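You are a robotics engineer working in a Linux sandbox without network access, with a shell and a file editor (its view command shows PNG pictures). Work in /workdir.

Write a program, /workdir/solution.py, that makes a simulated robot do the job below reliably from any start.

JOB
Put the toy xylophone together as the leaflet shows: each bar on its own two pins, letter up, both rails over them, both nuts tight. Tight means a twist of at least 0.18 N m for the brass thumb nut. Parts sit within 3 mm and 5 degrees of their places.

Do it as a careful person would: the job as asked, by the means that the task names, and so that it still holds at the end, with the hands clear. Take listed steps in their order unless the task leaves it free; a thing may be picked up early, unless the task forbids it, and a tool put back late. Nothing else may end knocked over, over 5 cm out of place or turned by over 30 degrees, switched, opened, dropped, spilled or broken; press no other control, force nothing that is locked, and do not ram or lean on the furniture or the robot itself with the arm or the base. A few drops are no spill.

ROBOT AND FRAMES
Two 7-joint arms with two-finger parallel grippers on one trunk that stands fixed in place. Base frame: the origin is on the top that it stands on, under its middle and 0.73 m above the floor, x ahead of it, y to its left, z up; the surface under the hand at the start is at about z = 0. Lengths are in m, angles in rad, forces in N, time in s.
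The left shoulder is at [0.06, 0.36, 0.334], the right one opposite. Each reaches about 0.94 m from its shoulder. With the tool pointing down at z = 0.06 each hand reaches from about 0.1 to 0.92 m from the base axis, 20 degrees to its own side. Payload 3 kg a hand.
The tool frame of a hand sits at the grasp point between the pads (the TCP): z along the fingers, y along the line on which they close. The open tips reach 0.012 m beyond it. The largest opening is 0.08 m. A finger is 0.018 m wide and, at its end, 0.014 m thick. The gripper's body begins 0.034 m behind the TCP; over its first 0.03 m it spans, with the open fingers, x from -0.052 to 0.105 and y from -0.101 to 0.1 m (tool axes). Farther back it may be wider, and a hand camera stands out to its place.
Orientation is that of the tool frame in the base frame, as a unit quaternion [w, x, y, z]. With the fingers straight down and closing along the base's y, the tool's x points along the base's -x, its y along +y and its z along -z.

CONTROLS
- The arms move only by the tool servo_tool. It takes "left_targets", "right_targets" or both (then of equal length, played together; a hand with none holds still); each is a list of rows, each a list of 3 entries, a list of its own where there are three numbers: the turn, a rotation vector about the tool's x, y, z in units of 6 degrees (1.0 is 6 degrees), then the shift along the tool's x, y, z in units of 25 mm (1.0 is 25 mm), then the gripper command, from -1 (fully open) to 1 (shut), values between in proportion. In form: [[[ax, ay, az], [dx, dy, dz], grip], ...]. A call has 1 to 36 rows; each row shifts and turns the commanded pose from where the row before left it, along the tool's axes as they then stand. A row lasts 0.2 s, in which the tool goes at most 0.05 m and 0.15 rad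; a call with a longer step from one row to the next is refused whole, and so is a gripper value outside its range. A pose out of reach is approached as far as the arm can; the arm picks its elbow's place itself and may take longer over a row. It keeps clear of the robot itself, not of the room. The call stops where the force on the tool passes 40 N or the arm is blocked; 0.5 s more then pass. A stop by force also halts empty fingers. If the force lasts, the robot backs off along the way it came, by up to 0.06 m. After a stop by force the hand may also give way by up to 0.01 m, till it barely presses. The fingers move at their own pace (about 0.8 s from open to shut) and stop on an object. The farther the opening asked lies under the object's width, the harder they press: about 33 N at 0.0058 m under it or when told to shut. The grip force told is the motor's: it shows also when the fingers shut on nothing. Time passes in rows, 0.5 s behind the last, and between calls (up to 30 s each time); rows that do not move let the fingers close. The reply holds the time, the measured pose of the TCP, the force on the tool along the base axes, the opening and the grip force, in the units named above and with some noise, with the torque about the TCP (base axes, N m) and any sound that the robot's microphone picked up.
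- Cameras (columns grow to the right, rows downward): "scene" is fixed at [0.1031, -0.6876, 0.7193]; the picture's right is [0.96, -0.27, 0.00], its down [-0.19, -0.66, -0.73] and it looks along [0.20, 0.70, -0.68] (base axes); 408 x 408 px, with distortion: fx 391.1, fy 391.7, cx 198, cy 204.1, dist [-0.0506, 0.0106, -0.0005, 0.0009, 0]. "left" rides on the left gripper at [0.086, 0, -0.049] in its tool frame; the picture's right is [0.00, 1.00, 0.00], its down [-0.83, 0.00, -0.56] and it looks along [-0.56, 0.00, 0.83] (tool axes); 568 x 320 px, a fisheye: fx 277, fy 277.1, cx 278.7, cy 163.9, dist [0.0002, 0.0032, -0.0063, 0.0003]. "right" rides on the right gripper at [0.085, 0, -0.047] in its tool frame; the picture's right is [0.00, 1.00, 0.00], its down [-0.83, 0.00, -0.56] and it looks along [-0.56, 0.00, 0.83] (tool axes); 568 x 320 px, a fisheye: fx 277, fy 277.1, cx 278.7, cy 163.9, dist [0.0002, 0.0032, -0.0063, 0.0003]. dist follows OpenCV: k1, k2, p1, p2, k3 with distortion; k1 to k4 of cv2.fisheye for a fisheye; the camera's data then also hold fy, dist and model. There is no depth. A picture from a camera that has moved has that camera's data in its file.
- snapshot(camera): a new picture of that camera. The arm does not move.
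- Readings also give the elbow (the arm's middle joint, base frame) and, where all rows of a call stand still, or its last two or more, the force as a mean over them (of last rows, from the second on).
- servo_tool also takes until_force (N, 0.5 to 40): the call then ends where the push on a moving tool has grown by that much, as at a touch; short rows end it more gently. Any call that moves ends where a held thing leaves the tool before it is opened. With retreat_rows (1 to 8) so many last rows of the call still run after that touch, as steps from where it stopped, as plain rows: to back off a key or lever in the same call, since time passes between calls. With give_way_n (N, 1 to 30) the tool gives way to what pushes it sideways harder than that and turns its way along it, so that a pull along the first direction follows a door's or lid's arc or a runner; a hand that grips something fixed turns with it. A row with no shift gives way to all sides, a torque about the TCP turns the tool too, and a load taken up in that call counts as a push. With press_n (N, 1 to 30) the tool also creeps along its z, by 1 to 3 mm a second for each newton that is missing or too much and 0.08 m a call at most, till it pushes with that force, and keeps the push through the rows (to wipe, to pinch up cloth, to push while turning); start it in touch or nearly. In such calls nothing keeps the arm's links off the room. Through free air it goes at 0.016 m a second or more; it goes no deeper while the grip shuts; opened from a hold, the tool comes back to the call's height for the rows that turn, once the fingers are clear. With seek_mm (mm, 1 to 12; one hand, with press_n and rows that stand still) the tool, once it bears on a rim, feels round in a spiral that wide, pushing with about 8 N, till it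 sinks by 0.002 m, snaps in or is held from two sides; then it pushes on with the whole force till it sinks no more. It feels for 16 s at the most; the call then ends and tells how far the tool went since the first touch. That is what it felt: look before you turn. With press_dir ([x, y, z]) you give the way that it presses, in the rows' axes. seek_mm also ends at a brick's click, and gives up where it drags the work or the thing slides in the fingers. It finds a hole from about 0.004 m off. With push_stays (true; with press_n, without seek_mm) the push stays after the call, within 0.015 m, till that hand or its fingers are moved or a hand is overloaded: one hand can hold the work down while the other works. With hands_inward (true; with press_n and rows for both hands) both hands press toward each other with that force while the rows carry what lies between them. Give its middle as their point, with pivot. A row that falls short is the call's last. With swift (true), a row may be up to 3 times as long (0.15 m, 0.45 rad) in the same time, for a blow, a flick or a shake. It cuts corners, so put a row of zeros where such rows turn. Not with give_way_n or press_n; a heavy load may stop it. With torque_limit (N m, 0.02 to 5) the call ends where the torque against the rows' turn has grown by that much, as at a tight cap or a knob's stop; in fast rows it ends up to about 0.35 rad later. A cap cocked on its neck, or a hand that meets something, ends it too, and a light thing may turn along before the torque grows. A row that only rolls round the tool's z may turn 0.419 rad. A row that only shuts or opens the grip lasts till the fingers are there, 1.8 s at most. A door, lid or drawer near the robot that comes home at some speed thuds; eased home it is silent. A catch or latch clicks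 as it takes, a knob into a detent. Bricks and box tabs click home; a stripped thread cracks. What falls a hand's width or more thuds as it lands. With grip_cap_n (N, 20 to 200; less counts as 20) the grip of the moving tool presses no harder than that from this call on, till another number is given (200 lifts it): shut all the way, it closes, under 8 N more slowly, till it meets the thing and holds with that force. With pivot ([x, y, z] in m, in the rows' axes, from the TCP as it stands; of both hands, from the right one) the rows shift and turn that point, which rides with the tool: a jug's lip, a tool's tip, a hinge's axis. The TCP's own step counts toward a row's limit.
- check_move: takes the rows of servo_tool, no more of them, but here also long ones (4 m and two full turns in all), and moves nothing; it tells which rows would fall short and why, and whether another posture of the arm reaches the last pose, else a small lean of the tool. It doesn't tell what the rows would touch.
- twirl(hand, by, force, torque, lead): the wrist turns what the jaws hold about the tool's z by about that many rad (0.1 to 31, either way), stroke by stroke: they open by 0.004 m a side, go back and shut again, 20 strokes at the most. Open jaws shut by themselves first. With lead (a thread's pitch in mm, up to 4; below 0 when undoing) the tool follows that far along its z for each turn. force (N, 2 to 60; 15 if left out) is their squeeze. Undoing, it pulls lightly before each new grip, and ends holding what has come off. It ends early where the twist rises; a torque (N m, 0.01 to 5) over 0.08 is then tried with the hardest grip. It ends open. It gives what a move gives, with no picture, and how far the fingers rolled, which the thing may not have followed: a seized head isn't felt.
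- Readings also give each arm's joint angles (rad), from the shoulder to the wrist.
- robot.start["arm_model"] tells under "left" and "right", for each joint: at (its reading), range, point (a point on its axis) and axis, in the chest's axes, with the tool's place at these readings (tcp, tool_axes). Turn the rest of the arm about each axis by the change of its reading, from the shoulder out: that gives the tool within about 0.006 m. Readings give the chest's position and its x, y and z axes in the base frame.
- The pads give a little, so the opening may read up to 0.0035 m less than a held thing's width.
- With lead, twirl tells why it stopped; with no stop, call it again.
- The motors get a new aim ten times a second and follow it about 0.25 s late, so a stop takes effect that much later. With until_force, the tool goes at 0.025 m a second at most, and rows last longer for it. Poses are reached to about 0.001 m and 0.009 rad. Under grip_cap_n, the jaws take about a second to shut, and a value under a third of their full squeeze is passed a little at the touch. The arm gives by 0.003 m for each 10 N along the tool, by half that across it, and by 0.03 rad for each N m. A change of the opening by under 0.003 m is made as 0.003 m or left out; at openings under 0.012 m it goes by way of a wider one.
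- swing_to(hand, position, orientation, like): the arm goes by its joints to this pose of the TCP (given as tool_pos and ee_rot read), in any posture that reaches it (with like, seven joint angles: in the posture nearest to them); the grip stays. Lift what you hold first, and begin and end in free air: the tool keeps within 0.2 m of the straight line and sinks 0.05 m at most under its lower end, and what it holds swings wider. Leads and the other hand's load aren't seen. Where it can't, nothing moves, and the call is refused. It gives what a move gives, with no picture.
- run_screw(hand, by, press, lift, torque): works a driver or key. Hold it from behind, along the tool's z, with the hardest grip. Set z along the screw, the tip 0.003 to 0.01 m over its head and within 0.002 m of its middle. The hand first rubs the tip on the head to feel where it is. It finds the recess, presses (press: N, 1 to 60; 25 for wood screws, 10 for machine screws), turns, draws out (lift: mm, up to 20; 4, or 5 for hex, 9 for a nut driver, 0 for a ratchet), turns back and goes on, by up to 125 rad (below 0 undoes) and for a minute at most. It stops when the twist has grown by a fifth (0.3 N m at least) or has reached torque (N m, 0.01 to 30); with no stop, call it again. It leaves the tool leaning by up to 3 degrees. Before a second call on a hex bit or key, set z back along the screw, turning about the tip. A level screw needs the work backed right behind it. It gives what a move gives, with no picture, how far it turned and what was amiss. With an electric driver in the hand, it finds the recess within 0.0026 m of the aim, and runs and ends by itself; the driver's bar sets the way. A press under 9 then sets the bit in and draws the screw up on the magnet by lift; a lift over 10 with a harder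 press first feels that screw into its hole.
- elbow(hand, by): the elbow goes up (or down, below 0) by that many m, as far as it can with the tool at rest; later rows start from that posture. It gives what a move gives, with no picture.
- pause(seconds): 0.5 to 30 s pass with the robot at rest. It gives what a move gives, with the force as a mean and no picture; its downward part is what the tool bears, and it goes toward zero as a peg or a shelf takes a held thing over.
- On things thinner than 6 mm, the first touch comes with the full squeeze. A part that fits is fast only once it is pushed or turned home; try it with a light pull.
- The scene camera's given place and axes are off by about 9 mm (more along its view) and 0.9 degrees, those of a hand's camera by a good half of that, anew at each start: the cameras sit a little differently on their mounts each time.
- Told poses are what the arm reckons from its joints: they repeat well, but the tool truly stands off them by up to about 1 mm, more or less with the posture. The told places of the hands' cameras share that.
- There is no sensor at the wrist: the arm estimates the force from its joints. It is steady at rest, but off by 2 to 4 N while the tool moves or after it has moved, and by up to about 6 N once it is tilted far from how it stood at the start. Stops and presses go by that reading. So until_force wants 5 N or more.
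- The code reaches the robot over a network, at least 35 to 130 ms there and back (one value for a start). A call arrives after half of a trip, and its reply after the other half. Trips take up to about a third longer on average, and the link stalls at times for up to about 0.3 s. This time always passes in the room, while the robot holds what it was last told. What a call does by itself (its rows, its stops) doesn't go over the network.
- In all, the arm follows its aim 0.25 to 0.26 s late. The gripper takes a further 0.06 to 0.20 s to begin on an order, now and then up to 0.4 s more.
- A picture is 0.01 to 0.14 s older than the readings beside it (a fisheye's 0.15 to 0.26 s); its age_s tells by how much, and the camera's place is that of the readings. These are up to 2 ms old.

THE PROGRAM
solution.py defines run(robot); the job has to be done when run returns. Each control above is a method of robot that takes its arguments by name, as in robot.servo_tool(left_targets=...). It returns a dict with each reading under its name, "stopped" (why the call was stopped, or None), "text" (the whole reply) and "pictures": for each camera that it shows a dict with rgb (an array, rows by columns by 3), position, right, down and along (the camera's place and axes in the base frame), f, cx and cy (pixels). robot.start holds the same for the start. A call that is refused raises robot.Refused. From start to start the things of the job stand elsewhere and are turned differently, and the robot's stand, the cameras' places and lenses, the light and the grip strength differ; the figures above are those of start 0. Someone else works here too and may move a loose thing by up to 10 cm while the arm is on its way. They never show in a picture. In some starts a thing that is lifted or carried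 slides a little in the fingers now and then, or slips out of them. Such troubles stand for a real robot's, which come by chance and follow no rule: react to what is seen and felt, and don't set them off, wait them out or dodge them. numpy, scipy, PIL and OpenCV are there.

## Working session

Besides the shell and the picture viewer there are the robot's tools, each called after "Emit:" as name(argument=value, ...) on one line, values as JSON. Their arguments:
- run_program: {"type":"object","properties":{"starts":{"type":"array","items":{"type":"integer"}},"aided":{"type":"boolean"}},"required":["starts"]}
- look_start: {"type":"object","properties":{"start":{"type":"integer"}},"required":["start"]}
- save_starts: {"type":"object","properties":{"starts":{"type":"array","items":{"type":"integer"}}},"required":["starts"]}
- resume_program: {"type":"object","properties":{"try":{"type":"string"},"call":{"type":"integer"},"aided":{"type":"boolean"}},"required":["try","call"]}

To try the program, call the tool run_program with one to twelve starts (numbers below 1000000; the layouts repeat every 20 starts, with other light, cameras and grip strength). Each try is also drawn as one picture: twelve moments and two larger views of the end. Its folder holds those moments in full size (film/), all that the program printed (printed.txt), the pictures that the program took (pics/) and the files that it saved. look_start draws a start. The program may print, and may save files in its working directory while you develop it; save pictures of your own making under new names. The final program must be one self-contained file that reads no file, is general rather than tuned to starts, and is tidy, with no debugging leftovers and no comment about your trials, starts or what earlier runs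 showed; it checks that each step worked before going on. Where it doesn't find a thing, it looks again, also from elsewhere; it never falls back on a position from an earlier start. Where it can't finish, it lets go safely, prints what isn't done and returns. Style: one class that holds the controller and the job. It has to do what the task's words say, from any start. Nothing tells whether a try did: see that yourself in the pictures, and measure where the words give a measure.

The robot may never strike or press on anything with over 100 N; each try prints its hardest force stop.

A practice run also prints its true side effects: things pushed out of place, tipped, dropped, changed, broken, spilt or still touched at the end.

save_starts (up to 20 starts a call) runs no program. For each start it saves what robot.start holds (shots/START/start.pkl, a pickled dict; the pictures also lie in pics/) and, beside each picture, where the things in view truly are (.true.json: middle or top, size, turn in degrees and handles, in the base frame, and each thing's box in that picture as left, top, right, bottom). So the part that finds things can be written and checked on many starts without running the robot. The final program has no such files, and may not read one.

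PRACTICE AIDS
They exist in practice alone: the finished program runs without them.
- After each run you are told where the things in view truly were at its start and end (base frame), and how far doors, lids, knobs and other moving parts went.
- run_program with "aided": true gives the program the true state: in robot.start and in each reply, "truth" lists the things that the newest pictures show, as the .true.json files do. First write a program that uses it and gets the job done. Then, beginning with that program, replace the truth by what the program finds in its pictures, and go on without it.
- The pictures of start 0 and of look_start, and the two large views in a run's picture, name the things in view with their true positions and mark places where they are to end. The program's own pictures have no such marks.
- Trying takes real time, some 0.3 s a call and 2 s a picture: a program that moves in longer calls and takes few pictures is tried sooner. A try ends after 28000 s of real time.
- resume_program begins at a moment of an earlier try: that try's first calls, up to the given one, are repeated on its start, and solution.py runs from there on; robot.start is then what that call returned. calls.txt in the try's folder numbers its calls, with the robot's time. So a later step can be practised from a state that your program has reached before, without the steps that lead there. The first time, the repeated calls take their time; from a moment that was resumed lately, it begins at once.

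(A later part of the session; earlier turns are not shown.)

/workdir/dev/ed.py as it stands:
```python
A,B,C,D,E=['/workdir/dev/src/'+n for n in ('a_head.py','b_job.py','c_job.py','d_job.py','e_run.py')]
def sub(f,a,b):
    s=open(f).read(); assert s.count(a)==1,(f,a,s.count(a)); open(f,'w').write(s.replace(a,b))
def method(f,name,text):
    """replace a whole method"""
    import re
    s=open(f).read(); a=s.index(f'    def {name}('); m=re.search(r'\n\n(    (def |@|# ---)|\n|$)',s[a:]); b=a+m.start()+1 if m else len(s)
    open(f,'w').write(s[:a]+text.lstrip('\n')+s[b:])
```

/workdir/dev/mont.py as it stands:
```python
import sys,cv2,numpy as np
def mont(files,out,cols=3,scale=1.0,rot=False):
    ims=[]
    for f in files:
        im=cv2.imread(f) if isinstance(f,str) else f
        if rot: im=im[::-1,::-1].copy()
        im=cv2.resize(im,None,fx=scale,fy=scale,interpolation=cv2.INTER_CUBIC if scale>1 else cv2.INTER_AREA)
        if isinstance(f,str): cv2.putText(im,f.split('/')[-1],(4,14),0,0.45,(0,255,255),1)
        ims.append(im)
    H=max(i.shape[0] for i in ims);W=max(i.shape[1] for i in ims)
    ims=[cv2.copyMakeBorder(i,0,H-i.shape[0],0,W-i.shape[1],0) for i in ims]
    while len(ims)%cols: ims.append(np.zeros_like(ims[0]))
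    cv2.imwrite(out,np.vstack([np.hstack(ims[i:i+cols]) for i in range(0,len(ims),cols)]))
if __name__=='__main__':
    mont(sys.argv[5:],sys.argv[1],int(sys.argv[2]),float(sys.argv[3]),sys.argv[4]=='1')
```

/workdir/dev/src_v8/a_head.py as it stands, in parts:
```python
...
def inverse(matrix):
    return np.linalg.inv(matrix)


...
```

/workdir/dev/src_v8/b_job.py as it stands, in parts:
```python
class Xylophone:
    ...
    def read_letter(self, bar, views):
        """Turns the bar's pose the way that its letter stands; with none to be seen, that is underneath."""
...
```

Emit:
run_program(starts=[100,101,102,103,104,105,106,107,108,109])

```text
start 100: the program ran to its end; ended at 1151 s after 766 calls; force stops 0; side effects: none; picture: runs/035_start100/film.png
truly, at the start (base frame, m): xylophone frame middle [0.266, 0.02, 0.035], turned 6.0 degrees; blue tone bar middle [0.292, 0.275, 0.021], turned -90.0 degrees; red tone bar middle [0.292, 0.325, 0.021], turned -90.0 degrees; pink tone bar middle [0.292, 0.375, 0.021], turned -90.0 degrees; yellow tone bar middle [0.292, 0.425, 0.021], turned -90.0 degrees; keeper rail middle [0.35, 0.475, 0.021], turned 0.0 degrees; green tone bar middle [0.287, -0.162, 0.021], turned -94.0 degrees; purple tone bar middle [0.284, -0.212, 0.021], turned -94.0 degrees; orange tone bar middle [0.281, -0.262, 0.021], turned -94.0 degrees; teal tone bar middle [0.278, -0.311, 0.021], turned -94.0 degrees; keeper rail middle [0.332, -0.365, 0.021], turned -4.0 degrees; brass thumb nut middle [0.453, 0.306, 0.017], turned 60.0 degrees; brass thumb nut middle [0.497, -0.283, 0.009], turned 113.0 degrees; xylophone leaflet middle [0.615, 0.043, 0.133], turned -89.0 degrees; pale parts board middle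 [0.333, -0.265, 0.01], turned -94.0 degrees
truly, at the end (base frame, m): xylophone frame middle [0.262, 0.017, 0.035], turned 6.0 degrees; blue tone bar middle [0.315, 0.023, 0.036], turned 6.0 degrees; red tone bar middle [0.143, 0.004, 0.036], turned 6.0 degrees; pink tone bar middle [0.381, 0.03, 0.036], turned 6.0 degrees; yellow tone bar middle [0.209, 0.011, 0.036], turned 6.0 degrees; keeper rail middle [0.265, -0.017, 0.052], turned -170.0 degrees; green tone bar middle [0.242, 0.014, 0.036], turned -174.0 degrees; purple tone bar middle [0.348, 0.026, 0.036], turned -174.0 degrees; orange tone bar middle [0.176, 0.008, 0.036], turned -174.0 degrees; teal tone bar middle [0.282, 0.019, 0.036], turned -174.0 degrees; keeper rail middle [0.257, 0.051, 0.052], turned -177.0 degrees; brass thumb nut middle [0.266, -0.018, 0.066], turned -18.0 degrees; brass thumb nut middle [0.258, 0.051, 0.066], turned 160.0 degrees; dark parts board middle [0.345, 0.375, 0.01], turned -90.0 degrees; buggy wing middle [0.45, 0.65, 0.043], turned -90.0 degrees; pale parts board middle [0.333, -0.265, 0.01], turned -94.0 degrees
The xylophone is put together.

start 101: the program ran to its end; ended at 1451 s after 932 calls; force stops 0; side effects: none; picture: runs/035_start101/film.png
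truly, at the start (base frame, m): xylophone frame middle [0.264, 0.009, 0.035], turned -88.0 degrees; blue tone bar middle [0.242, 0.225, 0.021], turned -90.0 degrees; red tone bar middle [0.242, 0.275, 0.021], turned -90.0 degrees; pink tone bar middle [0.242, 0.325, 0.021], turned -90.0 degrees; yellow tone bar middle [0.242, 0.375, 0.021], turned -90.0 degrees; keeper rail middle [0.3, 0.425, 0.021], turned 0.0 degrees; green tone bar middle [0.229, -0.195, 0.021], turned -89.0 degrees; purple tone bar middle [0.23, -0.245, 0.021], turned -89.0 degrees; orange tone bar middle [0.231, -0.295, 0.021], turned -89.0 degrees; teal tone bar middle [0.232, -0.345, 0.021], turned -89.0 degrees; keeper rail middle [0.291, -0.393, 0.021], turned 1.0 degrees; brass thumb nut middle [0.405, 0.32, 0.017], turned 151.0 degrees; brass thumb nut middle [0.348, -0.301, 0.017], turned 15.0 degrees; xylophone leaflet middle [0.573, -0.001, 0.133], turned -91.0 degrees; pale parts board middle [0.284, -0.294, 0.01], turned -89.0 degrees; dark parts board middle [0.295, 0.325, 0.01], turned -90.0 degrees
truly, at the end (base frame, m): xylophone frame middle [0.247, 0.027, 0.035], turned -88.0 degrees; blue tone bar middle [0.249, -0.026, 0.036], turned -88.0 degrees; red tone bar middle [0.241, 0.147, 0.036], turned -88.0 degrees; pink tone bar middle [0.252, -0.093, 0.036], turned -88.0 degrees; yellow tone bar middle [0.244, 0.081, 0.036], turned -88.0 degrees; keeper rail middle [0.212, 0.026, 0.052], turned 96.0 degrees; green tone bar middle [0.245, 0.048, 0.036], turned -88.0 degrees; purple tone bar middle [0.25, -0.06, 0.036], turned -87.0 degrees; orange tone bar middle [0.242, 0.114, 0.036], turned -88.0 degrees; teal tone bar middle [0.247, 0.007, 0.036], turned -88.0 degrees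; keeper rail middle [0.281, 0.029, 0.052], turned -91.0 degrees; brass thumb nut middle [0.212, 0.025, 0.066], turned 94.0 degrees; brass thumb nut middle [0.281, 0.028, 0.066], turned 84.0 degrees; buggy wing middle [0.4, 0.6, 0.043], turned -90.0 degrees; dark parts board middle [0.295, 0.325, 0.01], turned -90.0 degrees; pale parts board middle [0.284, -0.294, 0.01], turned -89.0 degrees
The xylophone is put together.

start 102: the program ran to its end; ended at 1107 s after 782 calls; force stops 0; side effects: none; picture: runs/035_start102/film.png
truly, at the start (base frame, m): xylophone frame middle [0.283, 0.027, 0.035], turned -90.0 degrees; blue tone bar middle [0.292, 0.225, 0.021], turned -90.0 degrees; red tone bar middle [0.292, 0.275, 0.021], turned -90.0 degrees; pink tone bar middle [0.292, 0.325, 0.021], turned -90.0 degrees; yellow tone bar middle [0.292, 0.375, 0.021], turned -90.0 degrees; keeper rail middle [0.35, 0.425, 0.021], turned 0.0 degrees; green tone bar middle [0.293, -0.205, 0.021], turned -90.0 degrees; purple tone bar middle [0.293, -0.255, 0.021], turned -90.0 degrees; orange tone bar middle [0.293, -0.305, 0.021], turned -90.0 degrees; teal tone bar middle [0.293, -0.355, 0.021], turned -90.0 degrees; keeper rail middle [0.35, -0.405, 0.021], turned 0.0 degrees; brass thumb nut middle [0.474, 0.254, 0.017], turned -116.0 degrees; brass thumb nut middle [0.409, -0.36, 0.017], turned -148.0 degrees; xylophone leaflet middle [0.615, 0.045, 0.133], turned -88.0 degrees; pale parts board middle [0.345, -0.305, 0.01], turned -90.0 degrees; window sash middle [0.852, -0.042, 0.685], turned to 0.0 degrees (shut 0.0, open 80.0)
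truly, at the end (base frame, m): xylophone frame middle [0.285, 0.027, 0.035], turned -90.0 degrees; blue tone bar middle [0.285, -0.026, 0.036], turned -90.0 degrees; red tone bar middle [0.284, 0.147, 0.036], turned -90.0 degrees; pink tone bar middle [0.286, -0.092, 0.036], turned -90.0 degrees; yellow tone bar middle [0.284, 0.081, 0.036], turned -90.0 degrees; keeper rail middle [0.251, 0.027, 0.052], turned -86.0 degrees; green tone bar middle [0.285, 0.048, 0.036], turned -90.0 degrees; purple tone bar middle [0.286, -0.059, 0.036], turned -90.0 degrees; orange tone bar middle [0.284, 0.114, 0.036], turned -90.0 degrees; teal tone bar middle [0.285, 0.007, 0.036], turned -90.0 degrees; keeper rail middle [0.32, 0.028, 0.052], turned 87.0 degrees; brass thumb nut middle [0.32, 0.027, 0.066], turned -169.0 degrees; brass thumb nut middle [0.25, 0.027, 0.066], turned -79.0 degrees; dark parts board middle [0.345, 0.325, 0.01], turned -90.0 degrees; pale parts board middle [0.345, -0.305, 0.01], turned -90.0 degrees
truly, parts that move: window sash turns from 0 (shut) to 80 (open) degrees: 0 at the start, 0 to 0 on the way, 0 at the end
The xylophone is put together.

start 103: the program ran to its end; ended at 1189 s after 785 calls; force stops 0; side effects: none; picture: runs/035_start103/film.png
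truly, at the start (base frame, m): xylophone frame middle [0.308, 0.008, 0.035], turned -104.0 degrees; blue tone bar middle [0.292, 0.225, 0.021], turned -90.0 degrees; red tone bar middle [0.292, 0.275, 0.021], turned -90.0 degrees; pink tone bar middle [0.292, 0.325, 0.021], turned -90.0 degrees; yellow tone bar middle [0.292, 0.375, 0.021], turned -90.0 degrees; keeper rail middle [0.35, 0.425, 0.021], turned 0.0 degrees; green tone bar middle [0.28, -0.21, 0.021], turned -91.0 degrees; purple tone bar middle [0.279, -0.26, 0.021], turned -91.0 degrees; orange tone bar middle [0.278, -0.31, 0.021], turned -91.0 degrees; teal tone bar middle [0.277, -0.36, 0.021], turned -91.0 degrees; keeper rail middle [0.334, -0.411, 0.021], turned -1.0 degrees; brass thumb nut middle [0.438, 0.335, 0.017], turned -107.0 degrees; brass thumb nut middle [0.399, -0.287, 0.017], turned -62.0 degrees; xylophone leaflet middle [0.603, -0.061, 0.133], turned -91.0 degrees; pale parts board middle [0.33, -0.311, 0.01], turned -91.0 degrees
truly, at the end (base frame, m): xylophone frame middle [0.308, 0.008, 0.035], turned -104.0 degrees; blue tone bar middle [0.295, -0.044, 0.036], turned -103.0 degrees; red tone bar middle [0.336, 0.124, 0.036], turned -103.0 degrees; pink tone bar middle [0.28, -0.109, 0.036], turned -103.0 degrees; yellow tone bar middle [0.321, 0.059, 0.036], turned -104.0 degrees; keeper rail middle [0.275, 0.016, 0.052], turned -100.0 degrees; green tone bar middle [0.312, 0.027, 0.036], turned 76.0 degrees; purple tone bar middle [0.288, -0.076, 0.036], turned 76.0 degrees; orange tone bar middle [0.329, 0.092, 0.036], turned -104.0 degrees; teal tone bar middle [0.304, -0.012, 0.036], turned 76.0 degrees; keeper rail middle [0.341, 0.0, 0.052], turned 73.0 degrees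; brass thumb nut middle [0.274, 0.016, 0.066], turned -177.0 degrees; brass thumb nut middle [0.342, 0.0, 0.066], turned -65.0 degrees; buggy wing middle [0.45, 0.6, 0.043], turned -90.0 degrees; dark parts board middle [0.345, 0.325, 0.01], turned -90.0 degrees; pale parts board middle [0.331, -0.311, 0.01], turned -91.0 degrees
truly, parts that move: window sash turns from 0 (shut) to 80 (open) degrees: 0 at the start, 0 to 0 on the way, 0 at the end
The xylophone is put together.

start 104: the program ran to its end; ended at 1190 s after 830 calls; force stops 0; side effects: none; picture: runs/035_start104/film.png
truly, at the start (base frame, m): xylophone frame middle [0.352, 0.027, 0.035], turned -90.0 degrees; blue tone bar middle [0.293, 0.225, 0.021], turned -90.0 degrees; red tone bar middle [0.293, 0.275, 0.021], turned -90.0 degrees; pink tone bar middle [0.293, 0.325, 0.021], turned -90.0 degrees; yellow tone bar middle [0.293, 0.375, 0.021], turned -90.0 degrees; keeper rail middle [0.35, 0.425, 0.021], turned 0.0 degrees; green tone bar middle [0.282, -0.195, 0.021], turned -92.0 degrees; purple tone bar middle [0.28, -0.245, 0.021], turned -92.0 degrees; orange tone bar middle [0.278, -0.295, 0.021], turned -92.0 degrees; teal tone bar middle [0.276, -0.345, 0.021], turned -92.0 degrees; keeper rail middle [0.331, -0.398, 0.021], turned -2.0 degrees; brass thumb nut middle [0.451, 0.298, 0.017], turned 137.0 degrees; brass thumb nut middle [0.402, -0.236, 0.017], turned 137.0 degrees; xylophone leaflet middle [0.608, -0.048, 0.133], turned -88.0 degrees; pale parts board middle [0.33, -0.297, 0.01], turned -92.0 degrees; dark parts board middle [0.345, 0.325, 0.01], turned -90.0 degrees
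truly, at the end (base frame, m): xylophone frame middle [0.351, 0.029, 0.035], turned -90.0 degrees; blue tone bar middle [0.351, -0.025, 0.036], turned -90.0 degrees; red tone bar middle [0.351, 0.148, 0.036], turned -90.0 degrees; pink tone bar middle [0.351, -0.092, 0.036], turned -90.0 degrees; yellow tone bar middle [0.351, 0.082, 0.036], turned -90.0 degrees; keeper rail middle [0.317, 0.028, 0.052], turned -86.0 degrees; green tone bar middle [0.351, 0.049, 0.036], turned 90.0 degrees; purple tone bar middle [0.351, -0.058, 0.036], turned 90.0 degrees; orange tone bar middle [0.351, 0.116, 0.036], turned 90.0 degrees; teal tone bar middle [0.351, 0.008, 0.036], turned 90.0 degrees; keeper rail middle [0.386, 0.029, 0.052], turned -93.0 degrees; brass thumb nut middle [0.316, 0.028, 0.066], turned 88.0 degrees; brass thumb nut middle [0.386, 0.029, 0.066], turned 149.0 degrees; buggy wing middle [0.45, 0.6, 0.043], turned -90.0 degrees; dark parts board middle [0.345, 0.325, 0.01], turned -90.0 degrees; buggy aerial middle [0.45, 0.655, 0.058], turned -90.0 degrees
The xylophone is put together.

start 105: the program ran to its end; ended at 1246 s after 836 calls; force stops 0; side effects: none; picture: runs/035_start105/film.png
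truly, at the start (base frame, m): xylophone frame middle [0.296, 0.012, 0.035], turned -94.0 degrees; blue tone bar middle [0.292, 0.225, 0.021], turned -90.0 degrees; red tone bar middle [0.292, 0.275, 0.021], turned -90.0 degrees; pink tone bar middle [0.292, 0.325, 0.021], turned -90.0 degrees; yellow tone bar middle [0.292, 0.375, 0.021], turned -90.0 degrees; keeper rail middle [0.35, 0.425, 0.021], turned 0.0 degrees; green tone bar middle [0.293, -0.204, 0.021], turned -90.0 degrees; purple tone bar middle [0.293, -0.254, 0.021], turned -90.0 degrees; orange tone bar middle [0.293, -0.304, 0.021], turned -90.0 degrees; teal tone bar middle [0.293, -0.354, 0.021], turned -90.0 degrees; keeper rail middle [0.35, -0.404, 0.021], turned 0.0 degrees; brass thumb nut middle [0.5, 0.326, 0.011], turned 80.0 degrees; brass thumb nut middle [0.409, -0.346, 0.017], turned -140.0 degrees; xylophone leaflet middle [0.602, 0.01, 0.133], turned -90.0 degrees; pale parts board middle [0.345, -0.304, 0.01], turned -90.0 degrees; dark parts board middle [0.345, 0.325, 0.01], turned -90.0 degrees
truly, at the end (base frame, m): xylophone frame middle [0.296, 0.012, 0.035], turned -94.0 degrees; blue tone bar middle [0.292, -0.041, 0.036], turned -94.0 degrees; red tone bar middle [0.304, 0.131, 0.036], turned -94.0 degrees; pink tone bar middle [0.287, -0.108, 0.036], turned -94.0 degrees; yellow tone bar middle [0.299, 0.065, 0.036], turned -94.0 degrees; keeper rail middle [0.261, 0.014, 0.052], turned -91.0 degrees; green tone bar middle [0.297, 0.032, 0.036], turned -94.0 degrees; purple tone bar middle [0.289, -0.075, 0.036], turned 86.0 degrees; orange tone bar middle [0.302, 0.098, 0.036], turned -94.0 degrees; teal tone bar middle [0.295, -0.009, 0.036], turned -94.0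 degrees; keeper rail middle [0.33, 0.009, 0.052], turned 83.0 degrees; brass thumb nut middle [0.261, 0.014, 0.066], turned -130.0 degrees; brass thumb nut middle [0.33, 0.009, 0.066], turned -78.0 degrees; buggy wing middle [0.45, 0.6, 0.043], turned -90.0 degrees; dark parts board middle [0.345, 0.325, 0.01], turned -90.0 degrees; pale parts board middle [0.345, -0.304, 0.01], turned -90.0 degrees
The xylophone is put together.

start 106: the program ran to its end; ended at 1212 s after 849 calls; force stops 0; side effects: none; picture: runs/035_start106/film.png
truly, at the start (base frame, m): xylophone frame middle [0.356, 0.013, 0.035], turned 100.0 degrees; blue tone bar middle [0.292, 0.225, 0.021], turned -90.0 degrees; red tone bar middle [0.292, 0.275, 0.021], turned -90.0 degrees; pink tone bar middle [0.292, 0.325, 0.021], turned -90.0 degrees; yellow tone bar middle [0.292, 0.375, 0.021], turned -90.0 degrees; keeper rail middle [0.35, 0.425, 0.021], turned 0.0 degrees; green tone bar middle [0.277, -0.206, 0.021], turned -91.0 degrees; purple tone bar middle [0.276, -0.256, 0.021], turned -91.0 degrees; orange tone bar middle [0.276, -0.306, 0.021], turned -91.0 degrees; teal tone bar middle [0.275, -0.356, 0.021], turned -91.0 degrees; keeper rail middle [0.331, -0.407, 0.021], turned -1.0 degrees; brass thumb nut middle [0.5, 0.258, 0.011], turned -23.0 degrees; brass thumb nut middle [0.464, -0.287, 0.017], turned -32.0 degrees; xylophone leaflet middle [0.604, 0.014, 0.133], turned -90.0 degrees; pale parts board middle [0.328, -0.307, 0.01], turned -91.0 degrees
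truly, at the end (base frame, m): xylophone frame middle [0.356, 0.013, 0.035], turned 100.0 degrees; blue tone bar middle [0.347, 0.065, 0.036], turned 100.0 degrees; red tone bar middle [0.377, -0.105, 0.036], turned 100.0 degrees; pink tone bar middle [0.335, 0.13, 0.036], turned 101.0 degrees; yellow tone bar middle [0.366, -0.04, 0.036], turned 100.0 degrees; keeper rail middle [0.391, 0.019, 0.052], turned -76.0 degrees; green tone bar middle [0.359, -0.007, 0.036], turned 100.0 degrees; purple tone bar middle [0.341, 0.098, 0.036], turned -80.0 degrees; orange tone bar middle [0.371, -0.073, 0.036], turned -80.0 degrees; teal tone bar middle [0.352, 0.033, 0.036], turned 100.0 degrees; keeper rail middle [0.323, 0.007, 0.052], turned -83.0 degrees; brass thumb nut middle [0.322, 0.007, 0.066], turned -66.0 degrees; brass thumb nut middle [0.39, 0.019, 0.066], turned -76.0 degrees; buggy wing middle [0.45, 0.6, 0.043], turned -90.0 degrees; dark parts board middle [0.345, 0.325, 0.01], turned -90.0 degrees; pale parts board middle [0.328, -0.307, 0.01], turned -91.0 degrees
The xylophone is put together.

start 107: the program ran to its end; ended at 1181 s after 798 calls; force stops 0; side effects: none; picture: runs/035_start107/film.png
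truly, at the start (base frame, m): xylophone frame middle [0.273, 0.063, 0.035], turned -85.0 degrees; blue tone bar middle [0.292, 0.275, 0.021], turned -90.0 degrees; red tone bar middle [0.292, 0.325, 0.021], turned -90.0 degrees; pink tone bar middle [0.292, 0.375, 0.021], turned -90.0 degrees; yellow tone bar middle [0.292, 0.425, 0.021], turned -90.0 degrees; keeper rail middle [0.35, 0.475, 0.021], turned 0.0 degrees; green tone bar middle [0.277, -0.17, 0.021], turned -87.0 degrees; purple tone bar middle [0.279, -0.22, 0.021], turned -87.0 degrees; orange tone bar middle [0.282, -0.27, 0.021], turned -87.0 degrees; teal tone bar middle [0.285, -0.32, 0.021], turned -87.0 degrees; keeper rail middle [0.345, -0.366, 0.021], turned 3.0 degrees; brass thumb nut middle [0.507, 0.329, 0.013], turned 95.0 degrees; brass thumb nut middle [0.408, -0.321, 0.017], turned 78.0 degrees; xylophone leaflet middle [0.614, 0.052, 0.133], turned -89.0 degrees; pale parts board middle [0.335, -0.267, 0.01], turned -87.0 degrees; dark parts board middle [0.345, 0.375, 0.01], turned -90.0 degrees
truly, at the end (base frame, m): xylophone frame middle [0.273, 0.063, 0.035], turned -84.0 degrees; blue tone bar middle [0.279, 0.009, 0.036], turned -84.0 degrees; red tone bar middle [0.262, 0.181, 0.036], turned -84.0 degrees; pink tone bar middle [0.285, -0.057, 0.036], turned -85.0 degrees; yellow tone bar middle [0.269, 0.116, 0.036], turned -84.0 degrees; keeper rail middle [0.239, 0.059, 0.052], turned -81.0 degrees; green tone bar middle [0.271, 0.083, 0.036], turned -85.0 degrees; purple tone bar middle [0.282, -0.023, 0.036], turned -84.0 degrees; orange tone bar middle [0.265, 0.149, 0.036], turned -84.0 degrees; teal tone bar middle [0.275, 0.042, 0.036], turned -84.0 degrees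; keeper rail middle [0.308, 0.067, 0.052], turned -88.0 degrees; brass thumb nut middle [0.239, 0.059, 0.066], turned -120.0 degrees; brass thumb nut middle [0.308, 0.066, 0.066], turned 147.0 degrees; dark parts board middle [0.345, 0.375, 0.01], turned -90.0 degrees; buggy wing middle [0.45, 0.65, 0.043], turned -90.0 degrees; pale parts board middle [0.335, -0.267, 0.01], turned -87.0 degrees
The xylophone is put together.

start 108: the program ran to its end; ended at 1355 s after 864 calls; force stops 0; side effects: none; picture: runs/035_start108/film.png
truly, at the start (base frame, m): xylophone frame middle [0.275, 0.002, 0.035], turned -93.0 degrees; blue tone bar middle [0.292, 0.225, 0.021], turned -90.0 degrees; red tone bar middle [0.292, 0.275, 0.021], turned -90.0 degrees; pink tone bar middle [0.292, 0.325, 0.021], turned -90.0 degrees; yellow tone bar middle [0.292, 0.375, 0.021], turned -90.0 degrees; keeper rail middle [0.35, 0.425, 0.021], turned 0.0 degrees; green tone bar middle [0.293, -0.222, 0.021], turned -91.0 degrees; purple tone bar middle [0.291, -0.272, 0.021], turned -91.0 degrees; orange tone bar middle [0.29, -0.322, 0.021], turned -91.0 degrees; teal tone bar middle [0.289, -0.372, 0.021], turned -91.0 degrees; keeper rail middle [0.345, -0.423, 0.021], turned -1.0 degrees; brass thumb nut middle [0.479, 0.311, 0.017], turned -45.0 degrees; brass thumb nut middle [0.504, -0.244, 0.011], turned 160.0 degrees; xylophone leaflet middle [0.604, 0.001, 0.133], turned -90.0 degrees; pale parts board middle [0.343, -0.323, 0.01], turned -91.0 degrees; window handle middle [0.779, 0.107, 0.644], turned to 0.0 degrees (shut 0.0, open 90.0)
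truly, at the end (base frame, m): xylophone frame middle [0.275, 0.002, 0.035], turned -94.0 degrees; blue tone bar middle [0.272, -0.051, 0.036], turned -93.0 degrees; red tone bar middle [0.283, 0.121, 0.036], turned -94.0 degrees; pink tone bar middle [0.267, -0.117, 0.036], turned -93.0 degrees; yellow tone bar middle [0.278, 0.055, 0.036], turned -94.0 degrees; keeper rail middle [0.241, 0.003, 0.052], turned -90.0 degrees; green tone bar middle [0.276, 0.022, 0.036], turned 87.0 degrees; purple tone bar middle [0.27, -0.085, 0.036], turned -93.0 degrees; orange tone bar middle [0.281, 0.089, 0.036], turned 86.0 degrees; teal tone bar middle [0.274, -0.018, 0.036], turned 86.0 degrees; keeper rail middle [0.31, 0.0, 0.052], turned 83.0 degrees; brass thumb nut middle [0.241, 0.004, 0.066], turned -99.0 degrees; brass thumb nut middle [0.31, 0.0, 0.066], turned -65.0 degrees; buggy wing middle [0.45, 0.6, 0.043], turned -90.0 degrees; dark parts board middle [0.345, 0.325, 0.01], turned -90.0 degrees; pale parts board middle [0.343, -0.323, 0.01], turned -91.0 degrees
truly, parts that move: window handle turns from 0 (shut) to 90 (open) degrees: 0 at the start, 0 to 0 on the way, 0 at the end
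The xylophone is put together.

start 109: the program ran to its end; ended at 1127 s after 753 calls; force stops 0; side effects: none; picture: runs/035_start109/film.png
truly, at the start (base frame, m): xylophone frame middle [0.28, 0.01, 0.035], turned -91.0 degrees; blue tone bar middle [0.292, 0.225, 0.021], turned -90.0 degrees; red tone bar middle [0.292, 0.275, 0.021], turned -90.0 degrees; pink tone bar middle [0.292, 0.325, 0.021], turned -90.0 degrees; yellow tone bar middle [0.292, 0.375, 0.021], turned -90.0 degrees; keeper rail middle [0.35, 0.425, 0.021], turned 0.0 degrees; green tone bar middle [0.283, -0.219, 0.021], turned -88.0 degrees; purple tone bar middle [0.285, -0.269, 0.021], turned -88.0 degrees; orange tone bar middle [0.286, -0.319, 0.021], turned -88.0 degrees; teal tone bar middle [0.287, -0.369, 0.021], turned -88.0 degrees; keeper rail middle [0.346, -0.417, 0.021], turned 2.0 degrees; brass thumb nut middle [0.467, 0.365, 0.017], turned 66.0 degrees; brass thumb nut middle [0.381, -0.272, 0.017], turned -64.0 degrees; xylophone leaflet middle [0.615, 0.034, 0.133], turned -88.0 degrees; pale parts board middle [0.339, -0.318, 0.01], turned -88.0 degrees
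truly, at the end (base frame, m): xylophone frame middle [0.281, 0.009, 0.035], turned -91.0 degrees; blue tone bar middle [0.28, -0.045, 0.036], turned 89.0 degrees; red tone bar middle [0.282, 0.129, 0.036], turned -91.0 degrees; pink tone bar middle [0.279, -0.11, 0.036], turned -91.0 degrees; yellow tone bar middle [0.281, 0.062, 0.036], turned -91.0 degrees; keeper rail middle [0.246, 0.009, 0.052], turned -87.0 degrees; green tone bar middle [0.281, 0.029, 0.036], turned -91.0 degrees; purple tone bar middle [0.28, -0.077, 0.036], turned -91.0 degrees; orange tone bar middle [0.282, 0.096, 0.036], turned -91.0 degrees; teal tone bar middle [0.281, -0.012, 0.036], turned -91.0 degrees; keeper rail middle [0.315, 0.009, 0.052], turned 86.0 degrees; brass thumb nut middle [0.246, 0.009, 0.066], turned 10.0 degrees; brass thumb nut middle [0.315, 0.008, 0.066], turned -54.0 degrees; buggy wing middle [0.45, 0.6, 0.043], turned -90.0 degrees; dark parts board middle [0.345, 0.325, 0.01], turned -90.0 degrees; pale parts board middle [0.339, -0.318, 0.01], turned -88.0 degrees
The xylophone is put together.
```

```bash
cd /workdir/dev; ls ../runs/035_start101 ../runs/035_start101/film; ls ../runs/035_start101/pics | wc -l; ls ../runs/035_start101/pics | head -5; sed -n 1,3p ../runs/035_start101/calls.txt; tail -3 ../runs/035_start101/calls.txt; python3 - <<'E'
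import cv2,glob
from mont import mont
ims=[]
for s in range(100,110):
    f=sorted(p for p in glob.glob(f'/workdir/runs/035_start{s}/pics/*.png') if 'scene' not in p)
    f.sort(key=lambda p:int(p.split('/')[-1].split('_')[0]))
    im=cv2.imread(f[-1]); cv2.putText(im,str(s),(5,20),0,0.7,(0,255,255),2); ims.append(im)
mont(ims,'/tmp/a.png',3,1)
E
```

```text
../runs/035_start101:
calls.txt
film
film.png
pics
printed.txt
solution.py

../runs/035_start101/film:
00_0s.png
01_53s.png
02_87s.png
03_146s.png
04_231s.png
05_351s.png
06_485s.png
07_690s.png
08_854s.png
09_1053s.png
10_1234s.png
11_1451s.png
290
000_left.json
000_left.png
000_right.json
000_right.png
000_scene.json
1 1.1 s swing_to
2 2.7 s swing_to
3 3.8 s pause
897 1448.1 s swing_to
898 1449.9 s swing_to
899 1450.9 s servo_tool
```

View /tmp/a.png

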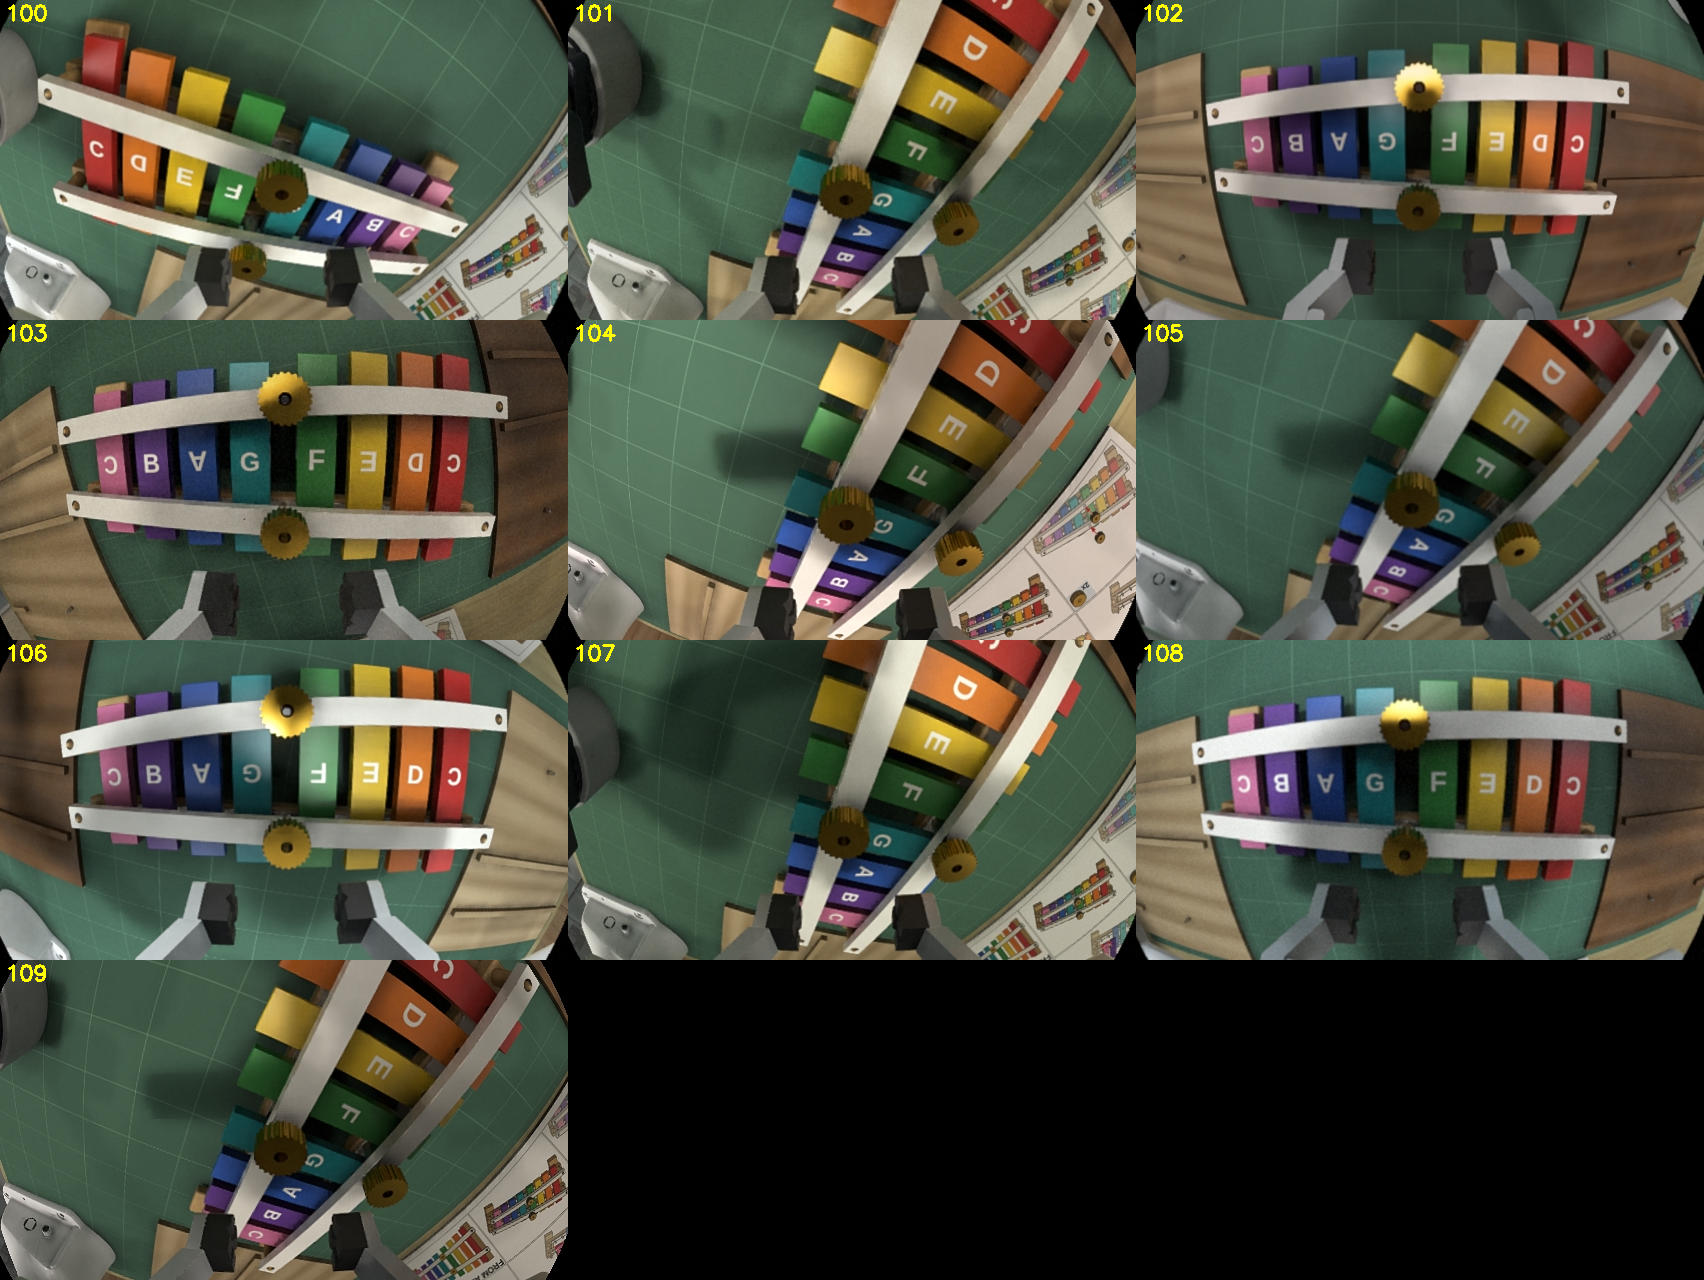

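View /workdir/runs/035_start101/film.png

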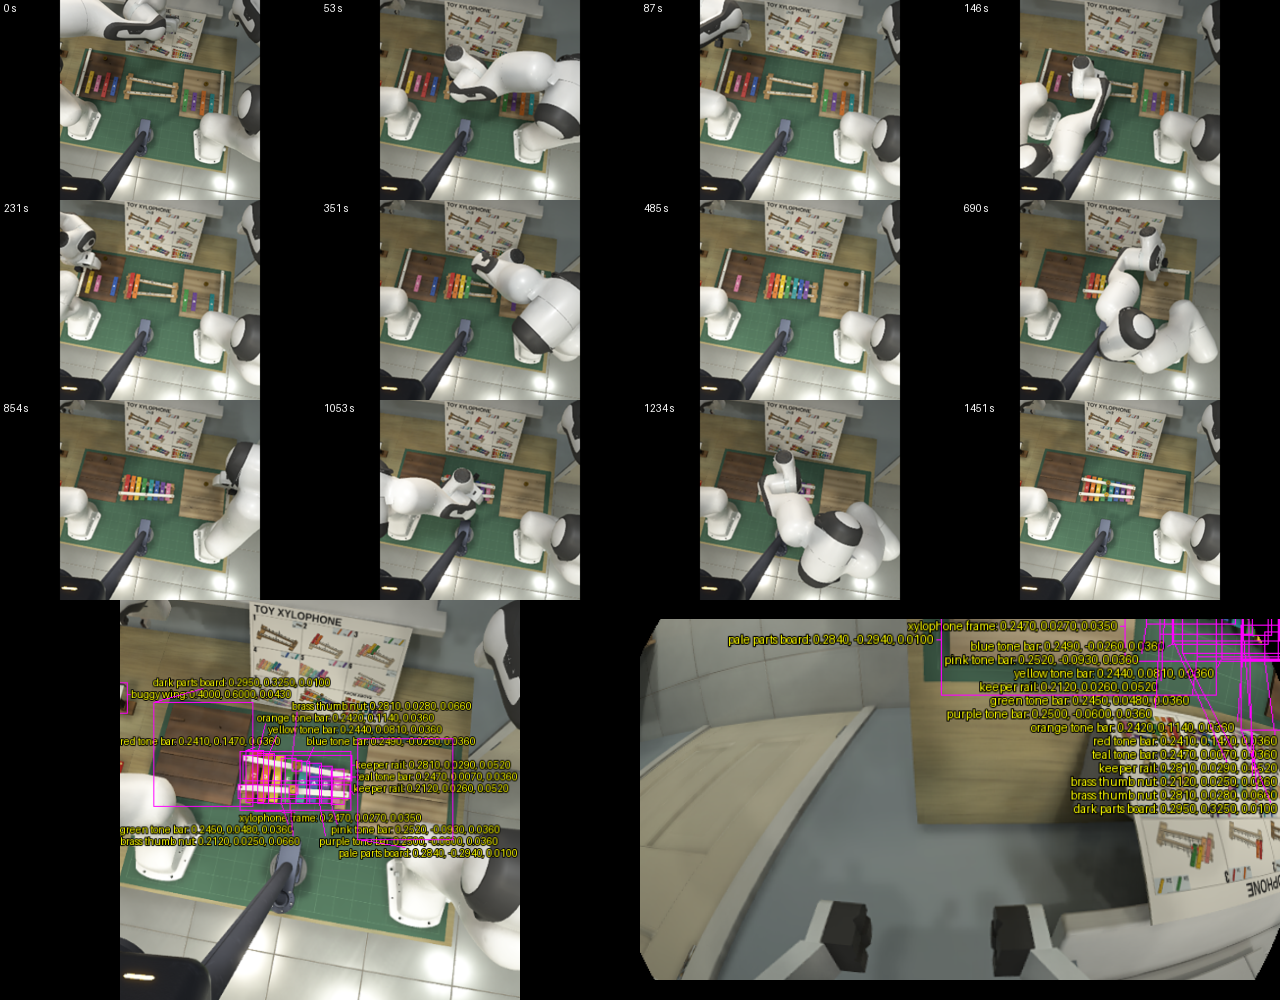

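```bash
cd /workdir/dev; for v in 1 2 3 4 5 6 7; do echo v$v; grep -n "read_letter\|in_hand.*=.*inverse\|\"bar\": (0" src_v$v/*.py | cut -c1-190; done; ls /workdir; ls /workdir/dev/*.png /workdir/dev/*.md 2>/dev/null | head -20
```

```text
v1
src_v1/c_job.py:89:        part.in_hand = inverse(view.tool) @ part.pose
src_v1/c_job.py:116:        self.load[hand], part.in_hand = part, inverse(grips[index])
v2
src_v2/b_job.py:348:    def read_letter(self, bar, views):
src_v2/c_job.py:44:            self.read_letter(part, views)
src_v2/c_job.py:120:        part.in_hand = inverse(view.tool) @ part.pose
src_v2/c_job.py:182:            self.read_letter(part, [view])
src_v2/c_job.py:183:        self.load[hand], part.in_hand, part.width = part, inverse(goal) @ part.pose, grips[index].width
src_v2/c_job.py:255:                self.load[giver], self.load[taker], part.in_hand = None, part, inverse(goal) @ part.pose
src_v2/c_job.py:272:        turns = {"bar": (0,), "rail": (0, 180), "nut": range(0, 360, 60)}[part.kind]
v3
src_v3/b_job.py:358:    def read_letter(self, bar, views):
src_v3/c_job.py:44:            self.read_letter(part, views)
src_v3/c_job.py:120:        part.in_hand = inverse(view.tool) @ part.pose
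src_v3/c_job.py:187:            self.read_letter(part, [view])
src_v3/c_job.py:188:        self.load[hand], part.in_hand, part.width = part, inverse(goal) @ part.pose, grips[index].width
src_v3/c_job.py:260:                self.load[giver], self.load[taker], part.in_hand = None, part, inverse(goal) @ part.pose
src_v3/d_job.py:11:        turns = {"bar": (0,), "rail": (0, 180), "nut": range(0, 360, 60)}[part.kind]
v4
src_v4/b_job.py:363:    def read_letter(self, bar, views):
src_v4/c_job.py:44:            self.read_letter(part, views)
src_v4/c_job.py:122:        part.in_hand = inverse(view.tool) @ part.pose
src_v4/c_job.py:186:            self.read_letter(part, [view])
src_v4/c_job.py:187:        self.load[hand], part.in_hand, part.width = part, inverse(goal) @ part.pose, grips[index].width
src_v4/c_job.py:259:                self.load[giver], self.load[taker], part.in_hand = None, part, inverse(goal) @ part.pose
src_v4/d_job.py:11:        turns = {"bar": (0,), "rail": (0, 180), "nut": range(0, 360, 60)}[part.kind]
v5
src_v5/b_job.py:375:    def read_letter(self, bar, views):
src_v5/c_job.py:44:            self.read_letter(part, views)
src_v5/c_job.py:122:                part.in_hand = inverse(view.tool) @ part.pose
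src_v5/c_job.py:188:            self.read_letter(part, [view])
src_v5/c_job.py:189:        self.load[hand], part.in_hand, part.width = part, inverse(goal) @ part.pose, grips[index].width
src_v5/c_job.py:265:                self.load[giver], self.load[taker], part.in_hand = None, part, inverse(goal) @ part.pose
src_v5/d_job.py:10:        turns = {"bar": (0,), "rail": (0, 180), "nut": range(0, 360, 60)}[part.kind]
v6
src_v6/b_job.py:375:    def read_letter(self, bar, views):
src_v6/c_job.py:44:            self.read_letter(part, views)
src_v6/c_job.py:122:                part.in_hand = inverse(view.tool) @ part.pose
src_v6/c_job.py:177:            self.read_letter(part, [view])
src_v6/c_job.py:186:            self.load[hand], part.in_hand, part.width = part, inverse(grip.pose), grip.width
src_v6/c_job.py:279:                self.load[giver], self.load[taker], part.in_hand = None, part, inverse(goal) @ part.pose
src_v6/d_job.py:10:        turns = {"bar": (0,), "rail": (0, 180), "nut": range(0, 360, 60)}[part.kind]
v7
src_v7/b_job.py:381:    def read_letter(self, bar, views):
src_v7/c_job.py:44:            self.read_letter(part, views)
src_v7/c_job.py:132:                part.in_hand = inverse(view.tool) @ part.pose
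src_v7/c_job.py:195:            self.read_letter(part, [view])
src_v7/c_job.py:211:            self.load[hand], part.in_hand, part.width = part, inverse(grip.pose), grip.width
src_v7/c_job.py:308:                self.load[giver], self.load[taker], part.in_hand = None, part, inverse(goal) @ part.pose
src_v7/d_job.py:10:        turns = {"bar": (0,), "rail": (0, 180), "nut": range(0, 360, 60)}[part.kind]
__pycache__
dev
pics
runs
shots
solution.py
start0
```

```bash
cd /workdir/dev; python3 - <<'E'
from ed import *
sub(C,'''            self.read_letter(part, [view])
        return True
''','''            self.read_letter(part, [view])
            grip.pose = inverse(part.pose) @ goal
        return True
''')
E
cat > t32.py <<'E'
import cv2,glob,sys
from mont import mont
run,a,b=sys.argv[1],float(sys.argv[2]),float(sys.argv[3]); step=int(sys.argv[4]) if len(sys.argv)>4 else 1
f=sorted((p for p in glob.glob(f'/workdir/runs/{run}/pics/*.png') if not p.split('/')[-1].startswith('000')),key=lambda p:int(p.split('/')[-1].split('_')[0]))
T=[float(l.split()[1]) for l in open(f'/workdir/runs/{run}/calls.txt') if 'snapshot' in l]
print(len(f),len(T))
ims=[]
for i,(p,t) in enumerate(zip(f,T)):
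    if a<=t<=b and i%step==0:
        im=cv2.resize(cv2.imread(p),None,fx=0.6,fy=0.6,interpolation=cv2.INTER_AREA); cv2.putText(im,f'{t:.0f} '+p.split('/')[-1][:-4],(5,16),0,0.5,(0,255,255),1); ims.append(im)
mont(ims[:40],'/tmp/a.png',5,1)
E
python3 t32.py 035_start101 630 1010
```

```text
142 142
```

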